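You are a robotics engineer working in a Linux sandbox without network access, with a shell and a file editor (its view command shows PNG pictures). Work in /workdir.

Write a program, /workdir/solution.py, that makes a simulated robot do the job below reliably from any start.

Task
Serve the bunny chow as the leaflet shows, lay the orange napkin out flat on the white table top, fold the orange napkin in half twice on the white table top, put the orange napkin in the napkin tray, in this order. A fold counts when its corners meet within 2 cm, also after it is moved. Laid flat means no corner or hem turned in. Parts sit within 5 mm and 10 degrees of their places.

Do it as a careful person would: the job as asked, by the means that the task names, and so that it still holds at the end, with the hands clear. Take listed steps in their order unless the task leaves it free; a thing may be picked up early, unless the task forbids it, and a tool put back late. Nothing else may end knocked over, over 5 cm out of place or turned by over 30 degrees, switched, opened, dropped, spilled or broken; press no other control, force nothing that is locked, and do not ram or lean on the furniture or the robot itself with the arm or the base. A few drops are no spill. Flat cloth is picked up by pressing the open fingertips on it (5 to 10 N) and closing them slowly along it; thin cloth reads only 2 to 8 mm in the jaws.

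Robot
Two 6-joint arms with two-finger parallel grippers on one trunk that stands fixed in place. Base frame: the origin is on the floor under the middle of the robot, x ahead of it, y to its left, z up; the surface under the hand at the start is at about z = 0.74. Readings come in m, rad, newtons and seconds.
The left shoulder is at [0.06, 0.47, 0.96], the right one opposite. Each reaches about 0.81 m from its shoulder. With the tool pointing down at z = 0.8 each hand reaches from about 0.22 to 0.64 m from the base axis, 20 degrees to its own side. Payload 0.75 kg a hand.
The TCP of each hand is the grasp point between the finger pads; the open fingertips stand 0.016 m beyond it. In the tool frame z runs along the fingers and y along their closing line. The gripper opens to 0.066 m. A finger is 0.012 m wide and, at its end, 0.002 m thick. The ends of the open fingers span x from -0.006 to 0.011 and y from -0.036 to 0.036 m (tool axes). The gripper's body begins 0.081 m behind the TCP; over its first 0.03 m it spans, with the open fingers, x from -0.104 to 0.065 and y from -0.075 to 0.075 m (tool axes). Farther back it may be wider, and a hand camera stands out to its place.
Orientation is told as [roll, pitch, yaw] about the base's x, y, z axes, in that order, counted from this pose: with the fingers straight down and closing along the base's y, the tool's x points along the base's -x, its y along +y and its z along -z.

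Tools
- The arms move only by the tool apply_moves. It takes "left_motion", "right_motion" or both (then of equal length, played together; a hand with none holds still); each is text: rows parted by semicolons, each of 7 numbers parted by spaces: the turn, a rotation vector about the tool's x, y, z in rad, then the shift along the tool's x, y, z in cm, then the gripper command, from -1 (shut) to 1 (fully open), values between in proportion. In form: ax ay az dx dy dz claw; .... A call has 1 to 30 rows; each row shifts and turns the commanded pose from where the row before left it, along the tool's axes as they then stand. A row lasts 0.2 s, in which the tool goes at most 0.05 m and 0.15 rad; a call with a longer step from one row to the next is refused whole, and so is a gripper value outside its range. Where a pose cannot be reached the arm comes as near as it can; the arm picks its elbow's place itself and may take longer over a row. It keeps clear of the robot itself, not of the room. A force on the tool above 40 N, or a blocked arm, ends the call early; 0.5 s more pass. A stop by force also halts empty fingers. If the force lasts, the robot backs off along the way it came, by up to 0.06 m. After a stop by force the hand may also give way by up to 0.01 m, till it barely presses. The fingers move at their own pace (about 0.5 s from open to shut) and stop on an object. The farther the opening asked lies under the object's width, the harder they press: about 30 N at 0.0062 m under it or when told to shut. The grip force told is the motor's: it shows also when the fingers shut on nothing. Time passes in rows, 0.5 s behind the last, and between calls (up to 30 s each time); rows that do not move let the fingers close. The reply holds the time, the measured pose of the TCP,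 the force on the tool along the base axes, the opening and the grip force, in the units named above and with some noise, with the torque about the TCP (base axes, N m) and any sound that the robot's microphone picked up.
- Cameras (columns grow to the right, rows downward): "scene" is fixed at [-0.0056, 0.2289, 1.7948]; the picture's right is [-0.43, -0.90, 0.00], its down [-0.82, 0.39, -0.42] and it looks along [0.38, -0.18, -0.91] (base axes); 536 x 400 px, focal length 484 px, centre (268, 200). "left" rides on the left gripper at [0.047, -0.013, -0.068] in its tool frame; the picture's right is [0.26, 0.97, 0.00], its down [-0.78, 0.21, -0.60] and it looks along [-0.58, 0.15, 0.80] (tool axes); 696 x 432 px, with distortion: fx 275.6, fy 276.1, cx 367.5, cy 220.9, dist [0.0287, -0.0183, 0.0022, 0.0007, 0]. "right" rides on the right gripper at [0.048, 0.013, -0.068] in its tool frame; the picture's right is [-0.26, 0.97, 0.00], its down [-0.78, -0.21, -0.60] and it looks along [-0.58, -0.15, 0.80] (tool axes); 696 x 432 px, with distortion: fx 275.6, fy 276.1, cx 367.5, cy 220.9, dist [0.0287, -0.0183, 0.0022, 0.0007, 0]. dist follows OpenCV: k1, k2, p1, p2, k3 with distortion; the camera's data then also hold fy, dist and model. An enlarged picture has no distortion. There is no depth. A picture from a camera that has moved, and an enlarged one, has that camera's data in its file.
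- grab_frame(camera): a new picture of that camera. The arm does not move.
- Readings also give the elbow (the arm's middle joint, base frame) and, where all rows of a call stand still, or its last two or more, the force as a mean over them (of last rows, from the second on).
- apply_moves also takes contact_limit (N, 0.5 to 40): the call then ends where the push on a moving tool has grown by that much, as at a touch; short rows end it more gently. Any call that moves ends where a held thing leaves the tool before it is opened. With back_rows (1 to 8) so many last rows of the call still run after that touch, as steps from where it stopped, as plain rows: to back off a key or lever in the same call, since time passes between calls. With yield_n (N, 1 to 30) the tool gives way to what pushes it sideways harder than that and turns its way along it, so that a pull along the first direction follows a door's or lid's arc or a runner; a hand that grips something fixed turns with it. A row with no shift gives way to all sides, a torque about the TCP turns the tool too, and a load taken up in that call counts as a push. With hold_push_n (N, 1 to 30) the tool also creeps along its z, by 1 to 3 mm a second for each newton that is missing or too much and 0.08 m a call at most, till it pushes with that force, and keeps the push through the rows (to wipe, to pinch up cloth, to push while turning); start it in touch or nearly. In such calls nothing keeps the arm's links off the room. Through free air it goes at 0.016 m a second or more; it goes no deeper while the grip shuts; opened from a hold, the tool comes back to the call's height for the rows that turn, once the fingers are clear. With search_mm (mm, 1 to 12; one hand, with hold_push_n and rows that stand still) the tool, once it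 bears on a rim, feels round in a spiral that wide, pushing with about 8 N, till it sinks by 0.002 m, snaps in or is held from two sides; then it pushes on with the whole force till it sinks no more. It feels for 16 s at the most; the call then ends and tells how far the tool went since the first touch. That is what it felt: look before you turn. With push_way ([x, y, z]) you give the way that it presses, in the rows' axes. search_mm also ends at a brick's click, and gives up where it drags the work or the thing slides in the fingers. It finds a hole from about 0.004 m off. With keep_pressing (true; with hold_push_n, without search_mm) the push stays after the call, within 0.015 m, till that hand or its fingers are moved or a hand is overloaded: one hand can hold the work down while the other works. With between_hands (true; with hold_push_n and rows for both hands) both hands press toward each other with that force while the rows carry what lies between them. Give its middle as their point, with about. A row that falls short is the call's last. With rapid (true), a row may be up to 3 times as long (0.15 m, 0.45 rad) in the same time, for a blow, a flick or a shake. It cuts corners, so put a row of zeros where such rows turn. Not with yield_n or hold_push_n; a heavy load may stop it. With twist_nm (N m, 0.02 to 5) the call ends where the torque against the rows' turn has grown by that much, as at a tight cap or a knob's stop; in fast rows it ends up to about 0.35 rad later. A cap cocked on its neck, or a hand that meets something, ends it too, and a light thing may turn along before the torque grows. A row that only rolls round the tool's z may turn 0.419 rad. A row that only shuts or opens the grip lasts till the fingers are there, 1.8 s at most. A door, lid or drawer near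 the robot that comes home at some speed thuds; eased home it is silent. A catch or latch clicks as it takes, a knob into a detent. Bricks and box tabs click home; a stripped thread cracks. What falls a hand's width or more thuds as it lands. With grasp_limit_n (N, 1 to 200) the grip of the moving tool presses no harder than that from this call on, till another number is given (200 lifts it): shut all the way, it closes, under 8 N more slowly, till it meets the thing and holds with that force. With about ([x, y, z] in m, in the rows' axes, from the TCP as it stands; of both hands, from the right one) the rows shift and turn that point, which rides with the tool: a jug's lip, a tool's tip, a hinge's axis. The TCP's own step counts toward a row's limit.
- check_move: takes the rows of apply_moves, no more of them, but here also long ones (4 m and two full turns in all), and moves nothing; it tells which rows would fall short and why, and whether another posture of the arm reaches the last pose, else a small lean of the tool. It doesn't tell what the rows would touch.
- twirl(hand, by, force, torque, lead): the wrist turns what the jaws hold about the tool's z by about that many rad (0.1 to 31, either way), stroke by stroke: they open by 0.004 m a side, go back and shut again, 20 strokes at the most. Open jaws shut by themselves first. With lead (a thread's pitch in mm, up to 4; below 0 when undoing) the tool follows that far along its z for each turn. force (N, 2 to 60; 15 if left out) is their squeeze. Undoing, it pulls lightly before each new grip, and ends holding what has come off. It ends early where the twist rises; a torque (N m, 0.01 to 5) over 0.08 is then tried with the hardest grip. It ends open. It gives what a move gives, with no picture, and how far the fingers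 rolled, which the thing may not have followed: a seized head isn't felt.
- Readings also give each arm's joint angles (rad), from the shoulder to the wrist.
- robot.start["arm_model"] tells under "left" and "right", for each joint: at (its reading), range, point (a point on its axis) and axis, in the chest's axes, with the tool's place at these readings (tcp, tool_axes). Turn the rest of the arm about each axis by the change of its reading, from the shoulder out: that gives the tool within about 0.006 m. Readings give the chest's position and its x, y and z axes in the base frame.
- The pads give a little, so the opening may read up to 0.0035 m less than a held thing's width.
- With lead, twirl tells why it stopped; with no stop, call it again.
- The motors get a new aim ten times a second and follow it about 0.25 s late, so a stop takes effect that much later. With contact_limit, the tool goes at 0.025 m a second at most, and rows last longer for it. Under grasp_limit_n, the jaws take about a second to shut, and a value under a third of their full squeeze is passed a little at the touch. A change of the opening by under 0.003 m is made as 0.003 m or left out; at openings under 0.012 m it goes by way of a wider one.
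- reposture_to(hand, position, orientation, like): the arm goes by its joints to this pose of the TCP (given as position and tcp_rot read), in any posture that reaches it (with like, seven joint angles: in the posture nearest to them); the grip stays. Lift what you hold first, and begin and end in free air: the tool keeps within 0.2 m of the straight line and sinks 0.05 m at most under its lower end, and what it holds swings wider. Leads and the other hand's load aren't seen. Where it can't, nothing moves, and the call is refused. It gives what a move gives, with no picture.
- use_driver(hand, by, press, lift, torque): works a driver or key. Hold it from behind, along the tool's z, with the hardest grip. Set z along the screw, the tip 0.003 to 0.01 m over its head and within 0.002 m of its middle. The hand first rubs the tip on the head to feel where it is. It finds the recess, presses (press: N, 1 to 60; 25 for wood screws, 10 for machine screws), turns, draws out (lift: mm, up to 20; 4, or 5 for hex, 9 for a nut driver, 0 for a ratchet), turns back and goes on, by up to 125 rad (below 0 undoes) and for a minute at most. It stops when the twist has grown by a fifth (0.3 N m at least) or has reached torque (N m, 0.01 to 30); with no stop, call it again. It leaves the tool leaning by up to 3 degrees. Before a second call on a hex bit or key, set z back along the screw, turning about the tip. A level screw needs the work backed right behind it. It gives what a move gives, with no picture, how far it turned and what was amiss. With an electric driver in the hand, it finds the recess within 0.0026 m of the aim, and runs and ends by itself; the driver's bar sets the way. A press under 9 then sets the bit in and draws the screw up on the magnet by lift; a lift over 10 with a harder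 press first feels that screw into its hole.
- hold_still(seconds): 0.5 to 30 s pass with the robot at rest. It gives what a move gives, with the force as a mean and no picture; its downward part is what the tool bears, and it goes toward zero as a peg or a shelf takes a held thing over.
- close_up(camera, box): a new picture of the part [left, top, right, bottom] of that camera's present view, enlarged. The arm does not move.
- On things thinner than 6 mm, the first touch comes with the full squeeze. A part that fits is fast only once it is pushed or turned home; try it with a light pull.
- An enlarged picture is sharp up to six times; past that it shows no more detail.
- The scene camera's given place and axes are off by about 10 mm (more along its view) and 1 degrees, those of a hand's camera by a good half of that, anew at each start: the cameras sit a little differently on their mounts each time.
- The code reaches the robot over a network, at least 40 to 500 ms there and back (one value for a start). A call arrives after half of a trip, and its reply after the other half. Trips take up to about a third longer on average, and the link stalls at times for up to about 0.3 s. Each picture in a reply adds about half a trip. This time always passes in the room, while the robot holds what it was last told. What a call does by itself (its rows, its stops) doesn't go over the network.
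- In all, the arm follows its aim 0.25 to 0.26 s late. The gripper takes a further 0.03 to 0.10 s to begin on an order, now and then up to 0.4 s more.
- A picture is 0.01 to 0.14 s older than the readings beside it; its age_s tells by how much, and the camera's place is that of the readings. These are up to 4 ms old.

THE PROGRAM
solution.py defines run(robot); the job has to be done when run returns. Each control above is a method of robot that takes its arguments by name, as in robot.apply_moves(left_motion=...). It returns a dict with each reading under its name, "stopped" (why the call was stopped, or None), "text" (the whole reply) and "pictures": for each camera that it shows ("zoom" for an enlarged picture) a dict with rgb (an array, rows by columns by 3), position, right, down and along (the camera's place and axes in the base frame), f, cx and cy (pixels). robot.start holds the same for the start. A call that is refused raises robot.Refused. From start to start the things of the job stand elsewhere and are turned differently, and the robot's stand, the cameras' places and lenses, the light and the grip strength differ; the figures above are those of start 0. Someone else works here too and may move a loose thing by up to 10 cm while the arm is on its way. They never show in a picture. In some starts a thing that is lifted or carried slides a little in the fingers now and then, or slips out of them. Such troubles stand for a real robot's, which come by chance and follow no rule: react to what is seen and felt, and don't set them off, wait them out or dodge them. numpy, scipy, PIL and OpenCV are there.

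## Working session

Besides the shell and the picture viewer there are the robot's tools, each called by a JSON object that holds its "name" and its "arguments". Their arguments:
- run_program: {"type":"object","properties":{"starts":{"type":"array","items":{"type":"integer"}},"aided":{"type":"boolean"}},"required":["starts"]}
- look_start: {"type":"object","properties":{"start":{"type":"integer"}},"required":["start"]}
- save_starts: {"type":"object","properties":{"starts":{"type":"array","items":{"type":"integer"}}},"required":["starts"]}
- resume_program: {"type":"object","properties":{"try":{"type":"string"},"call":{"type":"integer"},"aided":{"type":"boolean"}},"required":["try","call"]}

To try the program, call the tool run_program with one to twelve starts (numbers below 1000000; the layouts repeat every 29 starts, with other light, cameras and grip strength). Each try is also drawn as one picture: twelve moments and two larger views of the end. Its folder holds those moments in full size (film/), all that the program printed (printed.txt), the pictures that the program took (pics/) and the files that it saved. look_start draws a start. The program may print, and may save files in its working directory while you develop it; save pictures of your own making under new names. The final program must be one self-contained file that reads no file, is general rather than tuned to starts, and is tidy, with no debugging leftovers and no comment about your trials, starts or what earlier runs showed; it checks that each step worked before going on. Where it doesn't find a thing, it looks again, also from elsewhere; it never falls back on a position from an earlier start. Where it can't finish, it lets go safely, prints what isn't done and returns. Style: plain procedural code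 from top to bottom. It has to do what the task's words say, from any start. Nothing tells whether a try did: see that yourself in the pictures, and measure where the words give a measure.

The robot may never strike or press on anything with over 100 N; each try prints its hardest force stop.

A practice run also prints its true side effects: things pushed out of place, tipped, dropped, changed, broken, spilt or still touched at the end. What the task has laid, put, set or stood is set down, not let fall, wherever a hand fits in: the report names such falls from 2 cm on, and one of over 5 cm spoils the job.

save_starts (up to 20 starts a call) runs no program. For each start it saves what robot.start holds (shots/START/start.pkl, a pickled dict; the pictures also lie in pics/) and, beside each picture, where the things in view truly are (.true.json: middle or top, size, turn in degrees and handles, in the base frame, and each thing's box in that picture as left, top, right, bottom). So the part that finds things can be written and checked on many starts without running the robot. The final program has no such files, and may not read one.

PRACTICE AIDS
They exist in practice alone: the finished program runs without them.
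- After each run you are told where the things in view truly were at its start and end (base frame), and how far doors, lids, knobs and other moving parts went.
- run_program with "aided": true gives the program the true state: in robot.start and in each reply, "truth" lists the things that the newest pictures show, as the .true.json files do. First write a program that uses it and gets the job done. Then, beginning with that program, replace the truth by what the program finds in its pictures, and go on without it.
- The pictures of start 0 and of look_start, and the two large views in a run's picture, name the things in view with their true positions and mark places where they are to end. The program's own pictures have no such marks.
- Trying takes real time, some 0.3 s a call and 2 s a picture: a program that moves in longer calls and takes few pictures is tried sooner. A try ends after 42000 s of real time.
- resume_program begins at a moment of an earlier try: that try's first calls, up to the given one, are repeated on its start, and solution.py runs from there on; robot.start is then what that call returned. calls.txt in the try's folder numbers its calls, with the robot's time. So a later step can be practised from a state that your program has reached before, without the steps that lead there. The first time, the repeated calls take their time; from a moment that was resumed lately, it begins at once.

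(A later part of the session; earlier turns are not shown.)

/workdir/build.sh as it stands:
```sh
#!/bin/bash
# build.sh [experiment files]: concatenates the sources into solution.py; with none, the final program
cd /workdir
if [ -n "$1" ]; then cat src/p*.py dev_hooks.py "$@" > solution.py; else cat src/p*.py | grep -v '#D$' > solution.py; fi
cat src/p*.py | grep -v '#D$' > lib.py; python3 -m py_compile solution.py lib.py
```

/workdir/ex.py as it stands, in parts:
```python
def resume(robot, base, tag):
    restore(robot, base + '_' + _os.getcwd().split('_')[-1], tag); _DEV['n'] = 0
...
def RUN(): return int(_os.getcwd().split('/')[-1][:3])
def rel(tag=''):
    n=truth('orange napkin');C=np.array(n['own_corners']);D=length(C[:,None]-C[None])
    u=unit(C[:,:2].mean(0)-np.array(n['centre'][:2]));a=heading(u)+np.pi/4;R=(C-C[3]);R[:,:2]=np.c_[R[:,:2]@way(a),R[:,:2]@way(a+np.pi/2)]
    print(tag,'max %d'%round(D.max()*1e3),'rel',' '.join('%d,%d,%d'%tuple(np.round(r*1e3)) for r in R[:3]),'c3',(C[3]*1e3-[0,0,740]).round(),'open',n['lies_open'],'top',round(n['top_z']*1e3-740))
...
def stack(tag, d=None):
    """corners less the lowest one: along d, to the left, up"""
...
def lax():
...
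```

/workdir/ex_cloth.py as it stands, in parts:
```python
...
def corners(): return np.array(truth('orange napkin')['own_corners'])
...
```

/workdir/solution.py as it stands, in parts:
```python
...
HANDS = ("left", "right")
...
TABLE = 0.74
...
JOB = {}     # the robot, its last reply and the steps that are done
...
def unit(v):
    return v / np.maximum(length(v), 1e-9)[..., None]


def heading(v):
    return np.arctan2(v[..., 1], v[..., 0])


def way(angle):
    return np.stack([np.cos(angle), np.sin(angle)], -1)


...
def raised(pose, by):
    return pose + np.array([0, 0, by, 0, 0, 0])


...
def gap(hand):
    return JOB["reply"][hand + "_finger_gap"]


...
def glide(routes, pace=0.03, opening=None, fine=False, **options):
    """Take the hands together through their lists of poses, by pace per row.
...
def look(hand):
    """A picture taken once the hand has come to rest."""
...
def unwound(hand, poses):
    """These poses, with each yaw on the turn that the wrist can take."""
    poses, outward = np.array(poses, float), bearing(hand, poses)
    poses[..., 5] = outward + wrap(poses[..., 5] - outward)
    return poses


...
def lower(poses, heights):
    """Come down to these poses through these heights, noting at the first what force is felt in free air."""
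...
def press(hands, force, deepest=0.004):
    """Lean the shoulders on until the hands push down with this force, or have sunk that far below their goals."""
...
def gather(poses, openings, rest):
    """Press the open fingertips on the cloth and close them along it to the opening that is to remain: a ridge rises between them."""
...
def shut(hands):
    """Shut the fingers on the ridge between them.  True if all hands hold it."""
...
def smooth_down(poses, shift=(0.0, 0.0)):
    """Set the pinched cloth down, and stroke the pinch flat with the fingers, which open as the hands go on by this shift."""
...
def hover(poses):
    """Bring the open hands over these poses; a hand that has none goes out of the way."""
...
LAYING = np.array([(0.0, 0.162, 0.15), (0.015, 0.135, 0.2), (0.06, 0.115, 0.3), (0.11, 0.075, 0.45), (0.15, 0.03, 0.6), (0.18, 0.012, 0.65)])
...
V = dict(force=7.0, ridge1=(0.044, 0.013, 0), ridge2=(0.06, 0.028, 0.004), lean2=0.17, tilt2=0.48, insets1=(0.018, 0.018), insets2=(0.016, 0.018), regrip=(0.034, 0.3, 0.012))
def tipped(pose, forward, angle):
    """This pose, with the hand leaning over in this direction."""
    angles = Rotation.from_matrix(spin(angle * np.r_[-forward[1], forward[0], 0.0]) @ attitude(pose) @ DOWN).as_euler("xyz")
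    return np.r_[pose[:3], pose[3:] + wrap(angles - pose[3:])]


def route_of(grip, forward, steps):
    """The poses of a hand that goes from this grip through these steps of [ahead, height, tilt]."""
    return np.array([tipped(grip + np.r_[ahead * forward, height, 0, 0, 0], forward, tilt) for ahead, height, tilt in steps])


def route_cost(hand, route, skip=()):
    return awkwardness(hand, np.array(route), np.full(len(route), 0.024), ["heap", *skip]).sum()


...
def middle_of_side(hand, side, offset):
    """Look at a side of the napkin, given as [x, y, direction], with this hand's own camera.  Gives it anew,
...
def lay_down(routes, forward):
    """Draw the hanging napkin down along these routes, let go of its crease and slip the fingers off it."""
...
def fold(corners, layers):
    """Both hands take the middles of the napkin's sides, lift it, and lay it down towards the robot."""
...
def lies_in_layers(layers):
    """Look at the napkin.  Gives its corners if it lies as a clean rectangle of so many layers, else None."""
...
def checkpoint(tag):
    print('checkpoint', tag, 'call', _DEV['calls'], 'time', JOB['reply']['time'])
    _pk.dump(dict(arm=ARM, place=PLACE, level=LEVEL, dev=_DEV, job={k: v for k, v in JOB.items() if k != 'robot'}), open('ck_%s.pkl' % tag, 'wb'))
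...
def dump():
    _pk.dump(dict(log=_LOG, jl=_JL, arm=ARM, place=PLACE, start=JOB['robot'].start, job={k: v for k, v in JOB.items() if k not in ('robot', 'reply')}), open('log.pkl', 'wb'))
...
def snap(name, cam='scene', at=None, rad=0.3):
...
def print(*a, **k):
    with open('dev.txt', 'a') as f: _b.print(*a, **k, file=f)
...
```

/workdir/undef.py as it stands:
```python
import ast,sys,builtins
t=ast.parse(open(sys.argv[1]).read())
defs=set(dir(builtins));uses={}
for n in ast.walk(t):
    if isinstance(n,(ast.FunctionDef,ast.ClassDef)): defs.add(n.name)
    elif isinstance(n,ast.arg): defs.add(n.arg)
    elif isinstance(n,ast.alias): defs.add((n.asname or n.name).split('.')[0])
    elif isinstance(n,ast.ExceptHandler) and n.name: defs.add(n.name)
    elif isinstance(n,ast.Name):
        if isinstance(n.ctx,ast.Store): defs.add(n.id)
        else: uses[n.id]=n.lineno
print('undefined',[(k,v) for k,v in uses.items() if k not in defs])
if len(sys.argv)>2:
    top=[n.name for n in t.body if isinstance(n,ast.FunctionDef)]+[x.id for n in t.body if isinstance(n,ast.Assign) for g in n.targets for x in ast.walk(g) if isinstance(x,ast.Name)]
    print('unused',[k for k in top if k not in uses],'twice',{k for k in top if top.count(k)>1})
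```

```bash
cd /workdir && cat dev_hooks.py ex.py e38.py e46.py show.sh
```

```text
# ---- development hooks
import pickle as _pk, time as _time, copy as _copy, os as _os
np.set_printoptions(precision=4, suppress=True, linewidth=170)
_LOG = []
_DEV = dict(calls=0, n=0, truth={})
_mv = make_view
def make_view(hand, picture):
    v = _mv(hand, picture)
    _LOG.append(dict(hand=hand, picture=picture, reply={k: x for k, x in JOB['reply'].items() if k != 'pictures'}, arm=_copy.deepcopy(ARM), place=_copy.deepcopy(PLACE), level=dict(LEVEL), tag=JOB.get('tag'), truth=_copy.deepcopy(_DEV['truth']), call=_DEV['calls']))
    v['n'] = len(_LOG) - 1
    return v
class _Proxy:
    def __init__(s, r):
        s.r = r; s.start = r.start; s.Refused = r.Refused; s.note(r.start)
    def note(s, reply):
        for t in reply.get('truth', []): _DEV['truth'][t['name']] = t
    def __getattr__(s, k):
        f = getattr(s.r, k)
        def g(**a):
            r = f(**a); _DEV['calls'] += 1; s.note(r)
            if k == 'apply_moves' and (r['stopped'] or any(' hand' in q for q in r)): print('   [%d] stop:' % _DEV['calls'], (r['stopped'] or '')[11:70], [(q[:5], r[q][7:80]) for q in r if ' hand out' in q])
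            return r
        return g
_begin = begin
def begin(robot):
    _begin(_Proxy(robot))
def truth(name):
    for k, t in _DEV['truth'].items():
        if name in k and 'centre' in t: return t
def checkpoint(tag):
    print('checkpoint', tag, 'call', _DEV['calls'], 'time', JOB['reply']['time'])
    _pk.dump(dict(arm=ARM, place=PLACE, level=LEVEL, dev=_DEV, job={k: v for k, v in JOB.items() if k != 'robot'}), open('ck_%s.pkl' % tag, 'wb'))
def restore(robot, run, tag):
    d = _pk.load(open('/workdir/runs/%s/ck_%s.pkl' % (run, tag), 'rb'))
    ARM.update(d['arm']); [a.setdefault('trail', TRAIL.copy()) for a in ARM.values()]; PLACE.update(d['place']); LEVEL.update(d.get('level', {})); JOB.update(d['job']); _DEV.update(d['dev']); JOB['robot'] = _Proxy(robot)
def dump():
    _pk.dump(dict(log=_LOG, jl=_JL, arm=ARM, place=PLACE, start=JOB['robot'].start, job={k: v for k, v in JOB.items() if k not in ('robot', 'reply')}), open('log.pkl', 'wb'))
def st(tag='', hands=HANDS):
    r = JOB['reply']
    print(tag, 't', r['time'], *['%s %s F%s gap %.4f g%.0f' % (h[0], where(h).round(4), r[h + '_wrist_force'], gap(h), r[h + '_grasp_force']) for h in hands])
def snap(name, cam='scene', at=None, rad=0.3):
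    r = JOB['robot']
    if cam == 'scene' and at is not None:
        if 'scene' not in _DEV: _DEV['scene'] = {k: v for k, v in r.grab_frame(camera='scene')['pictures']['scene'].items() if k != 'rgb'}
        p = _DEV['scene']; l = (np.asarray(at) - p['position']) @ camera_axes(p); u, v = l[:2] / l[2] * p['f'] + [p['cx'], p['cy']]; s = rad * p['f'] / l[2]
        p = r.close_up(camera='scene', box=[int(max(0, u - s * 1.34)), int(max(0, v - s)), int(min(536, u + s * 1.34)), int(min(400, v + s))])['pictures']['zoom']
    elif cam == 'scene': p = r.grab_frame(camera=cam)['pictures'][cam]
    else: p = r.grab_frame(camera=cam)['pictures'][cam]; make_view(cam, p)
    _DEV['n'] += 1
    cv2.imwrite('x%02d_%s.png' % (_DEV['n'], name), p['rgb'][..., ::-1])
def nap(tag=''):
    n = truth('orange napkin'); C = np.array(n['own_corners'])
    print(tag, 'nap', n['own_corners'], n['lies_open'], n['top_z'], np.round([np.linalg.norm(C[a] - C[(a + 1) % 4]) for a in range(4)], 3), {k: v for k, v in n.items() if k not in ('own_corners', 'lies_open', 'top_z', 'box', 'name', 'corners', 'centre')}); return C
def topmap(name, views, c, rad=.22, marks=()):
    pts = at_height(grid(np.asarray(c[:2]) - rad, np.asarray(c[:2]) + rad, rad / 320), TABLE)
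    im = np.dstack([from_above(views, [np.where(v['free'], v['rgb'][..., k] / v['white'][k] * 200, np.nan).astype(np.float32) for v in views], pts) for k in (2, 1, 0)])
    im = np.ascontiguousarray(np.clip(np.nan_to_num(im), 0, 255).astype(np.uint8)[::-1, ::-1])
    px = lambda p: (int((c[1] + rad - p[1]) * 320 / rad), int((c[0] + rad - p[0]) * 320 / rad))
    for x in np.arange(0, .9, .1):
        for y in np.arange(-.7, .8, .1): cv2.drawMarker(im, px((x, y)), (255, 0, 0), 0, 7)
    cv2.putText(im, '%.2f %.2f' % tuple(c[:2]), (500, 630), 0, .6, (255, 0, 0), 2)
    t = truth('orange napkin')
    for i, p in enumerate(t['own_corners'] if t else []): cv2.circle(im, px(p), 3, (0, 255, 0), -1); cv2.putText(im, str(i), px(p), 0, .6, (0, 160, 0), 2)
    for p in marks: cv2.circle(im, px(p), 5, (255, 0, 255), 1)
    _DEV['n'] += 1; cv2.imwrite('x%02d_%s.png' % (_DEV['n'], name), im)
_NM={'loaf':'curry','plug':'plug','spoon':'spoon','chutney':'chutney','carrot':'carrot','raita':'raita'}
def seat_truth(n):
    b,t=truth('board'),truth(_NM[n]);B=np.r_[b['centre'][:2],np.radians(b['yaw'])]
    print('   TRUE',n,((own_frame(B,np.array(t['centre']))-SEATS[n][:2])*1e3).round(1),'yaw',round(np.degrees(wrap(np.radians(t['yaw'])-B[2],PERIOD.get(n,1e-9)))),'tilt',t['tilt'],t['foot_top_z'])
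_JL = []
_play0 = play
def play(paths, **o):
    q0 = {h: (inverse(h, *ARM[h]['aim']), read_joints(h)) for h in paths}
    cm = {h: joints_for(h, np.asarray(p)[:, :6]) + ARM[h]['lead'] for h, p in paths.items()}
    r = _play0(paths, **o)
    for h in paths: _JL.append(dict(hand=h, c0=q0[h][0], q0=q0[h][1], cmd=cm[h], q=read_joints(h), ok=r, o=o, call=_DEV['calls'], tag=JOB.get('tag'), F=JOB['reply'][h + '_wrist_force'], gap=gap(h)))
    return r
import builtins as _b
def say(*a): _b.print(*a); print(*a)
def print(*a, **k):
    with open('dev.txt', 'a') as f: _b.print(*a, **k, file=f)
def aim_truth(view, name, hold):
    t = truth(_NM[name]); tip, tool = view['tool']; mid = tip + tool @ (hold[0] + hold[1] @ [0, 0, SIZE[name][3] / 2])
    base = truth('curry') if name == 'plug' else truth('board'); est = PLACE['loaf' if name == 'plug' else 'board']
    if t and base: print('   EST-TRUE held', ((mid - t['centre']) * 1e3).round(1), 'base', ((est[:2] - base['centre'][:2]) * 1e3).round(1), 'yaw %.0f' % np.degrees(where(view['hand'])[5]))
def sidemap(view, points, ahead, hem):
    im = np.dstack([from_above([view], [np.where(view['free'], view['rgb'][..., k] / view['white'][k] * 200, np.nan).astype(np.float32)], points) for k in (2, 1, 0)])
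    im = cv2.resize(np.clip(np.nan_to_num(im), 0, 255).astype(np.uint8), None, fx=3, fy=3)
    for a in ahead: cv2.drawMarker(im, (int((hem + .025) * 3000), int((a + .095) * 3000)), (255, 0, 0), 0, 15, 2)
    _DEV['n'] += 1; cv2.imwrite('x%02d_side.png' % _DEV['n'], im[::-1])
def resume(robot, base, tag):
    restore(robot, base + '_' + _os.getcwd().split('_')[-1], tag); _DEV['n'] = 0
def nap(tag=''):
    n = truth('orange napkin'); C = np.array(n['own_corners'])
    print(tag, ' '.join('%d,%d,%d' % (c[0] * 1e3, c[1] * 1e3, round(c[2] * 1e3 - 740)) for c in C), 'open', n['lies_open'], 'top', round(n['top_z'] * 1e3 - 740), 'd01,12,23,30,02,13', [int(round(1000*np.linalg.norm(C[a] - C[b]))) for a,b in ((0,1),(1,2),(2,3),(3,0),(0,2),(1,3))]); return C
def top(name='top'):
    vs=see_napkin();nap(name);Q=spread_corners(vs);topmap(name,vs,cloth_box()[:2],marks=Q[:,:2]);print('   Q',Q[:,3].round(2),(length(Q[:,:2]-np.roll(Q[:,:2],1,0))*1e3).round(),'area %.3f'%(cv2.contourArea((JOB['cloth']*1e3).astype(np.float32))/298**2));return vs,Q
def RUN(): return int(_os.getcwd().split('/')[-1][:3])
def rel(tag=''):
    n=truth('orange napkin');C=np.array(n['own_corners']);D=length(C[:,None]-C[None])
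    u=unit(C[:,:2].mean(0)-np.array(n['centre'][:2]));a=heading(u)+np.pi/4;R=(C-C[3]);R[:,:2]=np.c_[R[:,:2]@way(a),R[:,:2]@way(a+np.pi/2)]
    print(tag,'max %d'%round(D.max()*1e3),'rel',' '.join('%d,%d,%d'%tuple(np.round(r*1e3)) for r in R[:3]),'c3',(C[3]*1e3-[0,0,740]).round(),'open',n['lies_open'],'top',round(n['top_z']*1e3-740))
def meet(tag,fw=None):
    """each lifted corner less the corner that it is to meet: ahead, to the left, up"""
    n=truth('orange napkin');C=np.array(n['own_corners'])
    if fw is not None:
        o=np.argsort(C[:,:2]@fw);lf=np.array([-fw[1],fw[0]]);P=[(i,[j for j in o[2:] if (i-j)%2][0] if length(C[o[0]]-C[o[1]])<.1 else min(o[2:],key=lambda j:abs((C[j]-C[i])[:2]@lf))) for i in sorted(o[:2],key=lambda i:-C[i,1] if length(C[o[0]]-C[o[1]])>.1 else C[i,2])]
        _DEV['meet']=(fw,lf,P);nap(tag);return
    fw,lf,P=_DEV['meet']
    print(tag,' '.join('%d>%d: %d,%d,%d'%(i,j,round((C[i]-C[j])[:2]@fw*1e3),round((C[i]-C[j])[:2]@lf*1e3),round((C[i]-C[j])[2]*1e3)) for i,j in P),'open',n['lies_open'],'top',round(n['top_z']*1e3-740))
def stack(tag, d=None):
    """corners less the lowest one: along d, to the left, up"""
    n=truth('orange napkin');C=np.array(n['own_corners'])
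    if d is not None:
        a=C[:,:2]@d;o=np.argsort(-a);lf=np.array([-d[1],d[0]])
        if min(length(C[i]-C[j]) for i in range(4) for j in range(i))>.15:
            o=sorted(o[:2],key=lambda i:-C[i,:2]@lf);P=[(min((j for j in range(4) if j not in o),key=lambda j:abs((C[j]-C[i])[:2]@lf)),i) for i in o]
        else:
            tb=max(o[:2],key=lambda i:i in _DEV['tops']);lb=o[0]+o[1]-tb;ta=[i for i in _DEV['tops'] if i!=tb][0];la=6-tb-lb-ta;P=[(lb,tb),(la,tb),(ta,tb)]
        if len(P)==2: _DEV['tops']=[p[0] for p in P]
        _DEV['stack']=(d,lf,P)
    d,lf,P=_DEV['stack'];D=length(C[:,None]-C[None])
    print(tag,' '.join('%d>%d: %d,%d,%d'%(i,j,round((C[i]-C[j])[:2]@d*1e3),round((C[i]-C[j])[:2]@lf*1e3),round((C[i]-C[j])[2]*1e3)) for i,j in P),'| z',round(C[P[0][1],2]*1e3-740),'top',round(n['top_z']*1e3-740),'max %d'%round(D.max()*1e3) if len(P)==3 else '')
def side(tag,target,yaw,hand='left',r=0.05,dist=.075):
    travel(hand,unwound(hand,np.r_[target[:2]-dist*way(yaw),.80,0,-.65,yaw]),OPENING)
    v=look(hand);u=project(v,np.array([target]))[0];s=r*276/length(v['eye']-target)
    p=JOB['robot'].close_up(camera=hand,box=[int(max(0,u[0]-s*1.6)),int(max(0,u[1]-s)),int(min(696,u[0]+s*1.6)),int(min(432,u[1]+s))])['pictures']['zoom']
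    _DEV['n']+=1;cv2.imwrite('x%02d_%s.png'%(_DEV['n'],tag),p['rgb'][...,::-1])
def lax():
    _lil=globals()['lies_in_layers']
    def lies(layers):
        global spread_corners
        sc=spread_corners;got=[]
        def keep(v): got.append(sc(v));return got[-1]
        spread_corners=keep
        try: r=_lil(layers)
        finally: spread_corners=sc
        if r is None: print('   CHECK',layers,'BAD')
        return got[-1] if got else None
    globals()['lies_in_layers']=lies
def zoom(tag,hand='right',r=.035):
    v=look(hand);t=where(hand)[:3]+[0,0,.006];u=project(v,np.array([t]))[0];s=r*276/length(v['eye']-t)
    p=JOB['robot'].close_up(camera=hand,box=[int(max(0,u[0]-s*1.3)),int(max(0,u[1]-s)),int(min(696,u[0]+s*1.3)),int(min(432,u[1]+s))])['pictures']['zoom']
    _DEV['n']+=1;cv2.imwrite('x%02d_%s.png'%(_DEV['n'],tag),p['rgb'][...,::-1])
_lil=lies_in_layers
def lies_in_layers(layers):
    global spread_corners
    sc=spread_corners;got=[]
    def keep(v): got.append(sc(v));return got[-1]
    spread_corners=keep
    try: r=_lil(layers)
    finally: spread_corners=sc
    print('   CHECK',layers,'ok' if r is not None else 'BAD')
    if layers==4: rel('F2')
    return got[-1] if got else None
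_lay=lay_flat
def lay_flat():
    r=_lay()
    if r is None:
        print('LAY FAILED');checkpoint('layfail');v=see_napkin()
        if v and cloth_share()>.88: return spread_corners(v)
    return r
_tighten=tighten
def tighten(c):
    checkpoint('pull%d'%_DEV['calls']);_tighten(c)
_run=run
def run(robot):
    try: _run(robot)
    finally:
        print('END',JOB['done'],JOB['reply']['time'])
        for n in JOB['done'][:6]: seat_truth(n)
        dump()
def run(robot):
    resume(robot,['135','122'][RUN()%2],'turned');lax();JOB['offsets']=[-.0045,.0045]
    V.update([dict(),dict(ridge2=(.064,.03,.004),force=10)][(RUN()-140)//2%2]);print(V['ridge2'])
    try:
        if fold(JOB['Q'],2):
            rel('F2');checkpoint('f2');lies_in_layers(4)
    finally: dump()
#!/bin/bash
# show.sh N: dev.txt of the newest N runs, and a montage with one row for each
cd /workdir; R=$(ls -d runs/* | tail -$1); for r in $R; do echo "== $r"; cat $r/dev.txt | cut -c1-${4:-230}; done
python3 - "${2:-330}" "${3:-x*}" $R <<'P'
import sys,cv2,numpy as np,glob
H=int(sys.argv[1]);rows=[]
for r in sys.argv[3:]:
    ims=[]
    for f in sorted(glob.glob(r+'/'+sys.argv[2]+'.png')):
        i=cv2.imread(f);i=cv2.resize(i,(int(H*i.shape[1]/i.shape[0]),H),interpolation=cv2.INTER_AREA);cv2.putText(i,r.split('start')[1]+':'+f.split('/')[-1][1:-4],(2,14),0,.5,(0,120,0),2);ims.append(i)
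    rows+=ims
L=[[]]
for i in rows:
    if sum(k.shape[1] for k in L[-1])+i.shape[1]>2000: L.append([])
    L[-1].append(i)
L=[np.hstack(l) for l in L];W=max(r.shape[1] for r in L)
cv2.imwrite('v/a.png',np.vstack([np.pad(r,((0,0),(0,W-r.shape[1]),(0,0))) for r in L]))
P
```

```bash
cd /workdir && ls runs | tail -50 | tr '\n' ' '; echo; cat sm.py; sed -n '/^def take_middle/,/^def turn_strip/p' src_bak_2320/p8_fold.py; python3 sm.py 121 'FOLD 2|F2|hang|gap' | cut -c1-150 | tail -60
```

```text
114_start14 115_start14 116_start14 117_start14 118_start14 119_start14 120_start14 121_start18 121_start19 121_start20 121_start21 121_start22 121_start23 121_start24 121_start25 121_start26 121_start27 121_start28 121_start29 122_start14 123_start14 124_start14 125_start14 126_start30 126_start31 126_start32 126_start33 126_start34 126_start35 126_start36 126_start37 126_start38 126_start39 126_start40 126_start41 127_start14 128_start14 129_start14 130_start14 131_start14 132_start14 133_start14 134_start14 135_start14 136_start14 137_start14 138_start14 139_start14 140_start14 141_start14 
import sys,glob,re
pat=sys.argv[2]
for r in sorted(glob.glob('runs/%s_start*'%sys.argv[1]),key=lambda r:int(r.split('start')[1])):
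    print('==',r[5:])
    for l in open(r+'/dev.txt'):
        if re.search(pat,l):
            l=l.rstrip().replace('d01,12,23,30,02,13 ','').replace('np.float64','')
            if len(sys.argv)>3: l=re.sub(sys.argv[3],'',l)
            print(l[:170])
F2 max 26 rel 0,-23,4 7,-24,5 5,-23,9 c3 [478.  88.   8.] open 0.25 top 20
 5.8s 1.0s 1.1s 1.0s gap [0.0046]
   hang 0>3: -5,5,-13 1>3: -19,4,-17 2>3: -22,3,-10 | z 21 top 164 max 26
== 121_start24
   touch [(array([ 0.9, -0.7,  3.2]), 7.7), (array([0.7, 3.3, 3.8]), 6.4)] gap [0.0034, 0.002]
   lift [7, 2] 1.0s gap [0.0018, 0.002]
   hang 2>1: -13,3,4 3>0: 0,-3,2 | z 31 top 178
FOLD 2 [0.04 1.  ] 0>3: 0,0,-5 1>3: -295,-2,-5 2>3: -293,1,-4 | z 6 top 8 max 295
   lift [2] 1.3s gap [0.002]
   hang 0>3: -20,-18,-10 1>3: -45,-20,-14 2>3: -45,-20,8 | z 22 top 175 max 51
F2 max 59 rel 23,-43,0 24,-54,3 38,-34,0 c3 [448.  81.   1.] open 0.27 top 26
 1.0s gap [0.0]
== 121_start25
   touch [(array([ 0.6, -0.3,  1.9]), 6.8), (array([3.4, 4.6, 5.6]), 6.2)] gap [0.0034, 0.0016]
   lift [3, 3] 1.3s gap [0.0018, 0.0018]
   hang 2>1: -28,4,3 3>0: -2,0,1 | z 20 top 167
FOLD 2 [0.07 1.  ] 0>3: -3,5,-3 1>3: -300,10,-2 2>3: -297,3,-1 | z 4 top 14 max 300
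   lift [1] 1.4s gap [0.0024]
   hang 0>3: -14,-7,9 1>3: -25,23,-21 2>3: -33,13,-7 | z 37 top 182 max 44
F2 max 42 rel 25,0,2 2,-34,-6 12,-24,2 c3 [457.  82.   7.] open 0.27 top 19
 5.8s 1.0s 1.1s 1.0s gap [0.0064]
   hang 0>3: 4,-5,6 1>3: -20,-38,-5 2>3: -20,-38,7 | z 16 top 165 max 43
== 121_start26
   touch [(array([ 4.9, -2.2,  5.6]), 6.6), (array([2.5, 2.4, 5.5]), 7.7)] gap [0.002, 0.0023]
   lift [5, 4] 1.3s gap [0.0018, 0.002]
   hang 2>1: -13,15,30 3>0: -5,11,-3 | z 15 top 163
FOLD 2 [0.02 1.  ] 0>3: 9,8,-4 1>3: -282,-4,-3 2>3: -295,17,-3 | z 5 top 13 max 304
   lift [4] 1.1s gap [0.0087]
   hang 0>3: 159,-2,-27 1>3: -89,-14,-27 2>3: -3,14,-15 | z 28 top 161 max 248
F2 max 267 rel 29,158,5 3,-108,1 -7,-12,0 c3 [448.  67.   1.] open 0.27 top 48
 0.9s gap [0.0]
== 121_start27
   touch [(array([ 1.7, -1.5,  4.1]), 6.5), (array([3.1, 3. , 5.7]), 7.9)] gap [0.0016, 0.0037]
   lift [4, 4] 1.3s gap [0.0018, 0.0018]
   hang 2>1: -9,-3,6 3>0: -12,-5,2 | z 15 top 164
FOLD 2 [0.04 1.  ] 0>3: -4,5,-1 1>3: -296,-3,-1 2>3: -293,0,0 | z 2 top 13 max 296
   lift [15] 1.1s gap [0.0022]
   hang 0>3: -1,1,-2 1>3: -19,36,-33 2>3: -19,27,-22 | z 61 top 188 max 53
F2 max 43 rel -6,-5,0 -26,-34,1 -17,-25,-1 c3 [479.  83.   2.] open 0.27 top 20
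 1.5s gap [0.0019]
   hang 0>3: -67,-12,0 1>3: -98,-20,4 2>3: -17,-25,15 | z 1 top 159 max 100
== 121_start28
   touch [(array([-0. , -0.7,  2.6]), 6.2), (array([1.3, 0.8, 4.9]), 7.4)] gap [0.0041, 0.0029]
   lift [2, 4] 1.2s gap [0.0017, 0.002]
   hang 2>1: -11,6,21 3>0: 1,17,15 | z 16 top 168
FOLD 2 [-0.14  0.99] 0>3: 21,-11,-1 1>3: -276,-12,-1 2>3: -280,3,-1 | z 2 top 16 max 301
   lift [2] 1.3s gap [0.0017]
   hang 0>3: 129,50,-24 1>3: -129,-20,-25 2>3: -11,-15,-8 | z 26 top 165 max 267
F2 max 269 rel -41,98,-1 -13,-170,3 3,-68,0 c3 [420. 124.   2.] open 0.24 top 49
 1.4s gap [0.0017]
   hang 0>3: 71,50,0 1>3: -46,-56,-1 2>3: -12,8,28 | z 2 top 164 max 158
== 121_start29
   touch [(array([ 0.6, -0.2,  0.8]), 8.0), (array([1.3, 1.5, 4.4]), 6.8)] gap [0.0017, 0.002]
   lift [6, 2] 1.3s gap [0.0017, 0.002]
   hang 2>1: -2,12,15 3>0: 3,11,-1 | z 19 top 166
FOLD 2 [0.01 1.  ] 0>3: 11,3,-2 1>3: -284,2,-2 2>3: -293,13,-2 | z 3 top 8 max 304
   lift [6] 1.1s gap [0.0075]
   hang 0>3: 103,41,-38 1>3: -85,-13,-38 2>3: -8,5,-18 | z 39 top 179 max 195
F2 max 203 rel -74,71,-2 5,-116,2 0,-21,12 c3 [441.  52.   3.] open 0.23 top 53
 1.2s gap [0.0]
```

```bash
cd /workdir && for r in 140 141; do cat runs/${r}_*/dev.txt | cut -c1-200; done; cat runs/135_*/dev.txt | cut -c1-200
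```

```text
(0.06, 0.028, 0.004)
FOLD 2 1>2: -6,7,0 0>2: -300,3,0 3>2: -297,7,0 | z 1 top 7 max 300
   middle left ahead -1 taken 0 hem 2 score 0.52
   middle right ahead -1 taken 0 hem 4 score 0.61
   touch [ 0 -2  3] 8N 60 [2 2 3] 8N 60 loose [27, 28]   gathered 1>2: -6,6,0 0>2: -269,1,0 3>2: -264,4,1 | z 1 top 19 max 269
 lift [6, 3] 7 gap [(0.0025, 33), (0.0027, 33)] 0 [11, 11]
   pinched 1>2: -11,2,-1 0>2: -249,9,-1 3>2: -233,17,-1 | z 2 top 32 max 249
   cost [203, 203] [0.42 0.06 0.74 0.   0.17 1.61] [ 0.42 -0.05  0.74  0.    0.17 -1.53]
   hang 1>2: -4,-10,-7 0>2: -18,10,-8 3>2: -17,21,8 | z 25 top 173 max 37
   low [10, 6] [0.0032, 0.0027] 1>2: -11,-11,1 0>2: -11,18,0 3>2: 6,27,0 | z 1 top 27 max 42
   off 1>2: -11,-11,1 0>2: -11,19,0 3>2: 4,26,0 | z 1 top 17 max 40
F2 max 40 rel 15,8,0 14,38,1 4,26,0 c3 [466. -82.   1.] open 0.28 top 17
checkpoint f2 call 412 time 651.6
L4 share 0.262 [0.48 0.   0.87 0.36] [-11.  -8.   2.   3.] 481,-74,1 479,-44,2 469,-56,1 466,-82,1 open 0.28 top 17 d01,12,23,30,02,13 [30, 16, 26, 17, 22, 40]
(0.06, 0.028, 0.004)
FOLD 2 1>2: -8,7,0 0>2: -302,-7,0 3>2: -295,3,0 | z 1 top 15 max 302
   middle left ahead -2 taken 2 hem -1 score 0.56
   middle right ahead 0 taken 0 hem 4 score 0.65
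   touch [ 3 -1  3] 6N 58 [2 1 3] 7N 60 loose [26, 26]   gathered 1>2: -9,7,0 0>2: -268,-13,0 3>2: -261,-3,0 | z 1 top 26 max 269
 lift [6, 4] 7 gap [(0.0025, 33), (0.0025, 33)] 0 [9, 14]
   pinched 1>2: -3,3,0 0>2: -242,-18,0 3>2: -229,-4,0 | z 1 top 37 max 243
   cost [203, 203] [0.42 0.06 0.74 0.   0.17 1.62] [ 0.42 -0.05  0.74  0.    0.17 -1.52]
   hang 1>2: -21,2,-2 0>2: -25,-23,-19 3>2: -19,-2,-4 | z 30 top 181 max 39
   low [5, 13] [0.0025, 0.0027] 1>2: -3,-1,-1 0>2: -31,-22,-5 3>2: -18,-8,-4 | z 6 top 36 max 39
   off 1>2: -3,-2,-1 0>2: -31,-22,-5 3>2: -18,-9,-4 | z 6 top 18 max 39
F2 max 39 rel 12,15,-1 -14,-9,3 -17,-11,4 c3 [472. -70.   2.] open 0.28 top 18
checkpoint f2 call 408 time 647.5
L4 share 0.256 [0.69 0.59 0.72 0.  ] [-5. -3. -1.  3.] 485,-56,1 458,-78,5 455,-80,6 472,-70,2 open 0.28 top 18 d01,12,23,30,02,13 [35, 4, 20, 19, 39, 16]
FOLD 1 2>1: -286,0,0 3>0: -292,-3,0 | z 1 top 8 
   middle left ahead -1 hem 3 wave 0.023
   middle right ahead 3 hem 5 wave 0.019
   cost [0, 0] [ 0.44  0.16  0.74  0.   -0.15 -1.54] [ 0.45 -0.09  0.74  0.   -0.15  1.6 ]
   touch [ 1 -2  3] 7N 44 [-1 -2  3] 6N 44 loose [12, 12] gap [(0.002, 7), (0.002, 33)] 3
   pinched 2>1: -256,0,0 3>0: -259,-2,0 | z 1 top 22 
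   hang 2>1: -9,6,6 3>0: -1,2,-2 | z 20 top 168 
   low [11, 11] [0.002, 0.002] 2>1: 7,5,0 3>0: -3,3,0 | z 1 top 22 
   off 2>1: 7,5,0 3>0: -2,3,0 | z 1 top 8 
L2 share 0.475 [0.85 0.78 0.87 0.65] [-3. -1. -4. -4.] 478,181,1 480,-114,1 473,-119,1 480,178,1 open 0.51 top 8 d01,12,23,30,02,13 [295, 9, 297, 4, 300, 292]
checkpoint f1 call 358 time 548.4
L2 share 0.477 [0.81 0.85 0.84 0.68] [-5. -3. -4.  0.] 569,-57,1 275,-77,1 269,-70,1 566,-61,1 open 0.51 top 7 d01,12,23,30,02,13 [295, 9, 297, 5, 300, 291]
checkpoint turned call 382 time 598.6
FOLD 2 1>2: -6,7,0 0>2: -300,3,0 3>2: -297,7,0 | z 1 top 7 max 300
   middle left ahead -1 hem 2 wave 0.019
   middle right ahead 0 hem 2 wave 0.018
   cost [600, 600] [ 0.42  0.05  0.74  0.   -0.58 -1.52] [ 0.42 -0.05  0.74  0.   -0.58  1.62]
   bump [0. 1. 3.] 8 0.0315 1>2: -6,6,0 0>2: -293,1,0 3>2: -289,4,1 | z 1 top 13 max 293
   [397] stop: row 3 (right hand): the held thing left the tool; the comma []
   touch [ 0 -2  5] 7N 46 [1 2 5] 7N 46 loose [12, 11] gap [(0.0035, 33), (0.002, 4)] 3
   pinched 1>2: 7,1,-1 0>2: -277,-9,-1 3>2: -264,-3,-1 | z 2 top 18 max 284
   hang 1>2: 56,-88,0 0>2: -52,-70,0 3>2: -34,10,30 | z 1 top 162 max 136
   [414] stop:  [('left ', "row 8: the arm can't take that pose from this posture; short by 0.004 m a"), ('right', "row 8: the arm can't take that pose from this posture; short by 0.006 m a")]
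   low [50, 52] [0.0018, 0.002] 1>2: 4,-92,-1 0>2: -123,-80,0 3>2: -65,10,-1 | z 2 top 62 max 147
   [416] stop:  [('left ', "row 2: the arm can't take that pose from this posture; short by 0.004 m a")]
   off 1>2: 4,-92,0 0>2: -125,-81,1 3>2: -66,16,0 | z 1 top 43 max 149
F2 max 149 rel 24,111,1 -101,80,0 -68,-7,0 c3 [506. -78.   1.] open 0.28 top 43
checkpoint f2 call 418 time 665.5
L4 share 0.270 [0.73 0.   0.79 0.83] [-23. -17.   1.  38.] 559,22,2 430,26,1 439,-66,1 506,-78,1 open 0.28 top 43 d01,12,23,30,02,13 [129, 92, 68, 113, 149, 129]
   CHECK 4 BAD
```

```bash
cd /workdir && cat > e48.py <<'E'
def one_hand(corners, opening, hand='left', facing=-1):
    sides = {h: np.r_[(near + far) / 2, heading(far - near)] for h, (near, far) in zip(HANDS, corners[[[1, 0], [2, 3]], :2])}
    stack('FOLD 2', -way(sides['left'][2]))
    def grip_of(sides):
        return unwound(hand, [*(sides['left'][:2] + sides['right'][:2]) / 2, TABLE, 0, 0, heading(sides["left"][:2] - sides["right"][:2])])
    hover({hand: grip_of(sides)})
    _look = globals()['look']; v = look(hand); globals()['look'] = lambda h: v
    sides = {h: middle_of_side(h, sides[h], JOB['offsets'][1]) for h in HANDS}
    globals()['look'] = _look
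    grip = grip_of(sides)
    gather({hand: grip}, {hand: opening}, .013); stack('   gathered')
    shut([hand]); stack('   pinched'); snap('pinched', at=grip[:3], rad=.17)
    over = unwound(hand, [.53, 0.02, TABLE, 0, 0, np.pi / 2])
    route = np.vstack([raised(grip, LAYING[0, 1]), route_of(over, way(np.pi), LAYING * [1, 1, .7])])
    print('   cost', route_cost(hand, route))
    lay_down({hand: route}, way(np.pi))
def rehang(corners, opening=.034, tilt=.3, inset=.012, hand='left'):
    outward = unit((corners[[1, 2]] - corners[[0, 3]])[:, :2].sum(0))
    point = corners[[1, 2], :2].mean(0) - inset * outward
    flat = unwound(hand, [*point, TABLE, 0, 0, heading(outward) - np.pi / 2])
    grip = raised(tipped(flat, outward, tilt), opening / 2 * tilt)
    hover({hand: grip})
    glide({hand: raised(grip, 0.04)}, pace=0.015, opening=opening)
    lower({hand: grip}, [0.022, 0.01, 0.003])
    press([hand], 3.0, 0.006)
    shut([hand]); stack('   regripped')
    if gap(hand) < .0022:
        smooth_down({hand: grip}); return False
    over = unwound(hand, [.53, 0.02, TABLE, 0, 0, np.pi / 2])
    lay_down({hand: np.vstack([raised(flat, LAYING[0, 1]), route_of(over, way(np.pi), LAYING * [1, 1, .7])])}, way(np.pi))
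    return True
def run(robot):
    k = RUN() - 142
    resume(robot,['135','122'][k%2],'turned');lax();JOB['offsets']=[-.0045,.0045]
    var = [('two',.054),('one',.054)][k//2%2]; print(var)
    try:
        if var[0]=='two':
            V['ridge2']=(var[1],.013,0); fold(JOB['Q'],2)
        else: one_hand(JOB['Q'],var[1])
        rel('F2');checkpoint('f2');Q=lies_in_layers(4)
        if rehang(Q): rel('RE')
    finally: dump()
E
./build.sh ex.py e48.py && python3 undef.py solution.py
```

```text
undefined []
```

{"name": "resume_program", "arguments": {"try": "135_start14", "call": 382, "aided": true}}

```text
start 14: the program ran to its end; ended at 697 s after 45 calls; force stops 0; side effects: none; picture: runs/142_start14/film.png
truly, at the start (base frame, m): serving board middle [0.342, -0.11, 0.748], turned -89.0 degrees; curry-filled loaf middle [0.513, -0.287, 0.77], turned -31.0 degrees; bread plug middle [0.606, -0.083, 0.752], turned 174.0 degrees; sambal spoon middle [0.574, 0.01, 0.746], turned -164.0 degrees; carrot sambal dish middle [0.433, -0.435, 0.756], turned -149.0 degrees; chutney dish middle [0.612, -0.211, 0.756], turned -106.0 degrees; raita dish middle [0.633, -0.367, 0.756], turned -51.0 degrees; orange napkin middle [0.487, 0.172, 0.758], its own corners [[0.466, 0.178, 0.74], [0.434, 0.091, 0.757], [0.5, 0.05, 0.741], [0.572, 0.255, 0.741]], 31% lying open; white table top top [0.556, 0.04, 0.74], turned -90.0 degrees; tray top [0.516, 0.475, 0.745], turned -113.0 degrees
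truly, at the end (base frame, m): serving board middle [0.362, -0.278, 0.748], turned -85.0 degrees; curry-filled loaf middle [0.355, -0.216, 0.779], turned 95.0 degrees; bread plug middle [0.355, -0.215, 0.812], turned -85.0 degrees; sambal spoon middle [0.311, -0.321, 0.755], turned -83.0 degrees; carrot sambal dish middle [0.413, -0.285, 0.765], turned 125.0 degrees; chutney dish middle [0.418, -0.349, 0.765], turned -126.0 degrees; raita dish middle [0.361, -0.322, 0.765], turned -51.0 degrees; orange napkin middle [0.411, 0.036, 0.752], its own corners [[0.477, -0.006, 0.741], [0.48, -0.022, 0.744], [0.456, -0.013, 0.741], [0.478, -0.033, 0.744]], 22% lying open; white table top top [0.556, 0.04, 0.74], turned -90.0 degrees; tray top [0.516, 0.475, 0.745], turned -113.0 degrees; leaflet middle [0.765, -0.085, 0.873], turned -92.0 degrees
```

{"name": "resume_program", "arguments": {"try": "122_start14", "call": 379, "aided": true}}

```text
start 14: the program ran to its end; ended at 694 s after 43 calls; force stops 0; side effects: none; picture: runs/143_start14/film.png
truly, at the start (base frame, m): serving board middle [0.342, -0.11, 0.748], turned -89.0 degrees; curry-filled loaf middle [0.513, -0.287, 0.77], turned -31.0 degrees; bread plug middle [0.606, -0.083, 0.752], turned 174.0 degrees; sambal spoon middle [0.574, 0.01, 0.746], turned -164.0 degrees; carrot sambal dish middle [0.433, -0.435, 0.756], turned -149.0 degrees; chutney dish middle [0.612, -0.211, 0.756], turned -106.0 degrees; raita dish middle [0.633, -0.367, 0.756], turned -51.0 degrees; orange napkin middle [0.487, 0.172, 0.758], its own corners [[0.466, 0.178, 0.74], [0.434, 0.091, 0.757], [0.5, 0.05, 0.741], [0.572, 0.255, 0.741]], 31% lying open; white table top top [0.556,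 0.04, 0.74], turned -90.0 degrees; tray top [0.516, 0.475, 0.745], turned -113.0 degrees
truly, at the end (base frame, m): serving board middle [0.362, -0.278, 0.748], turned -85.0 degrees; curry-filled loaf middle [0.355, -0.216, 0.779], turned 95.0 degrees; bread plug middle [0.355, -0.215, 0.812], turned -85.0 degrees; sambal spoon middle [0.311, -0.321, 0.755], turned -83.0 degrees; carrot sambal dish middle [0.413, -0.285, 0.765], turned 125.0 degrees; chutney dish middle [0.418, -0.349, 0.765], turned -126.0 degrees; raita dish middle [0.361, -0.322, 0.765], turned -51.0 degrees; orange napkin middle [0.401, 0.036, 0.749], its own corners [[0.461, 0.001, 0.741], [0.429, -0.025, 0.741], [0.416, 0.002, 0.741], [0.472, -0.022, 0.748]], 23% lying open; white table top top [0.556, 0.04, 0.74], turned -90.0 degrees; tray top [0.516, 0.475, 0.745], turned -113.0 degrees; leaflet middle [0.765, -0.085, 0.873], turned -92.0 degrees
```

{"name": "resume_program", "arguments": {"try": "135_start14", "call": 382, "aided": true}}

```text
start 14: the program ran to its end; ended at 667 s after 35 calls; force stops 0; side effects: none; picture: runs/144_start14/film.png
truly, at the start (base frame, m): serving board middle [0.342, -0.11, 0.748], turned -89.0 degrees; curry-filled loaf middle [0.513, -0.287, 0.77], turned -31.0 degrees; bread plug middle [0.606, -0.083, 0.752], turned 174.0 degrees; sambal spoon middle [0.574, 0.01, 0.746], turned -164.0 degrees; carrot sambal dish middle [0.433, -0.435, 0.756], turned -149.0 degrees; chutney dish middle [0.612, -0.211, 0.756], turned -106.0 degrees; raita dish middle [0.633, -0.367, 0.756], turned -51.0 degrees; orange napkin middle [0.487, 0.172, 0.758], its own corners [[0.466, 0.178, 0.74], [0.434, 0.091, 0.757],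 [0.5, 0.05, 0.741], [0.572, 0.255, 0.741]], 31% lying open; white table top top [0.556, 0.04, 0.74], turned -90.0 degrees; tray top [0.516, 0.475, 0.745], turned -113.0 degrees
truly, at the end (base frame, m): serving board middle [0.362, -0.278, 0.748], turned -85.0 degrees; curry-filled loaf middle [0.355, -0.216, 0.779], turned 95.0 degrees; bread plug middle [0.355, -0.215, 0.812], turned -85.0 degrees; sambal spoon middle [0.311, -0.321, 0.755], turned -83.0 degrees; carrot sambal dish middle [0.413, -0.285, 0.765], turned 125.0 degrees; chutney dish middle [0.418, -0.349, 0.765], turned -126.0 degrees; raita dish middle [0.361, -0.322, 0.765], turned -51.0 degrees; orange napkin middle [0.418, 0.03, 0.752], its own corners [[0.535, -0.039, 0.741], [0.325, 0.054, 0.741], [0.462, -0.032, 0.745], [0.488, -0.008, 0.743]], 28% lying open; white table top top [0.556, 0.04, 0.74], turned -90.0 degrees; tray top [0.516, 0.475, 0.745], turned -113.0 degrees; leaflet middle [0.765, -0.085, 0.873], turned -92.0 degrees
```

{"name": "resume_program", "arguments": {"try": "122_start14", "call": 379, "aided": true}}

```text
start 14: the program crashed; ended at 649 s after 25 calls; force stops 0; side effects: none; picture: runs/145_start14/film.png
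truly, at the start (base frame, m): serving board middle [0.342, -0.11, 0.748], turned -89.0 degrees; curry-filled loaf middle [0.513, -0.287, 0.77], turned -31.0 degrees; bread plug middle [0.606, -0.083, 0.752], turned 174.0 degrees; sambal spoon middle [0.574, 0.01, 0.746], turned -164.0 degrees; carrot sambal dish middle [0.433, -0.435, 0.756], turned -149.0 degrees; chutney dish middle [0.612, -0.211, 0.756], turned -106.0 degrees; raita dish middle [0.633, -0.367, 0.756], turned -51.0 degrees; orange napkin middle [0.487, 0.172, 0.758], its own corners [[0.466, 0.178, 0.74], [0.434, 0.091, 0.757], [0.5, 0.05, 0.741], [0.572, 0.255, 0.741]], 31% lying open; white table top top [0.556, 0.04, 0.74], turned -90.0 degrees; tray top [0.516, 0.475, 0.745], turned -113.0 degrees
truly, at the end (base frame, m): serving board middle [0.362, -0.278, 0.748], turned -85.0 degrees; curry-filled loaf middle [0.355, -0.216, 0.779], turned 95.0 degrees; bread plug middle [0.355, -0.215, 0.812], turned -85.0 degrees; sambal spoon middle [0.311, -0.321, 0.755], turned -83.0 degrees; carrot sambal dish middle [0.413, -0.285, 0.765], turned 125.0 degrees; chutney dish middle [0.418, -0.349, 0.765], turned -126.0 degrees; raita dish middle [0.361, -0.322, 0.765], turned -51.0 degrees; orange napkin middle [0.427, 0.038, 0.753], its own corners [[0.574, 0.01, 0.741], [0.34, 0.094, 0.741], [0.396, 0.012, 0.741], [0.475, -0.024, 0.742]], 27% lying open; white table top top [0.556, 0.04, 0.74], turned -90.0 degrees; tray top [0.516, 0.475, 0.745], turned -113.0 degrees; leaflet middle [0.765, -0.085, 0.873], turned -92.0 degrees
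Traceback (most recent call last):
  File "solution.py", line 2350, in run
    if rehang(Q): rel('RE')
       ~~~~~~^^^
  File "solution.py", line 2331, in rehang
    hover({hand: grip})
    ~~~~~^^^^^^^^^^^^^^
  File "solution.py", line 1736, in hover
    travel(hand, raised(backed(poses[hand], 0.06), 0.02), OPENING, skip=["heap"])
    ~~~~~~^^^^^^^^^^^^^^^^^^^^^^^^^^^^^^^^^^^^^^^^^^^^^^^^^^^^^^^^^^^^^^^^^^^^^^^
  File "solution.py", line 969, in travel
    return glide({hand: best[1]}, pace, opening)
  File "solution.py", line 238, in glide
    return play(paths, **options)
  File "solution.py", line 2240, in play
    r = _play0(paths, **o)
  File "solution.py", line 205, in play
    reply = JOB["reply"] = JOB["robot"].apply_moves(**motions, **options)
                           ~~~~~~~~~~~~~~~~~~~~~~~~^^^^^^^^^^^^^^^^^^^^^^
  File "solution.py", line 2185, in g
    r = f(**a); _DEV['calls'] += 1; s.note(r)
Refused: row 1 steps farther than a row can; nothing moved
```

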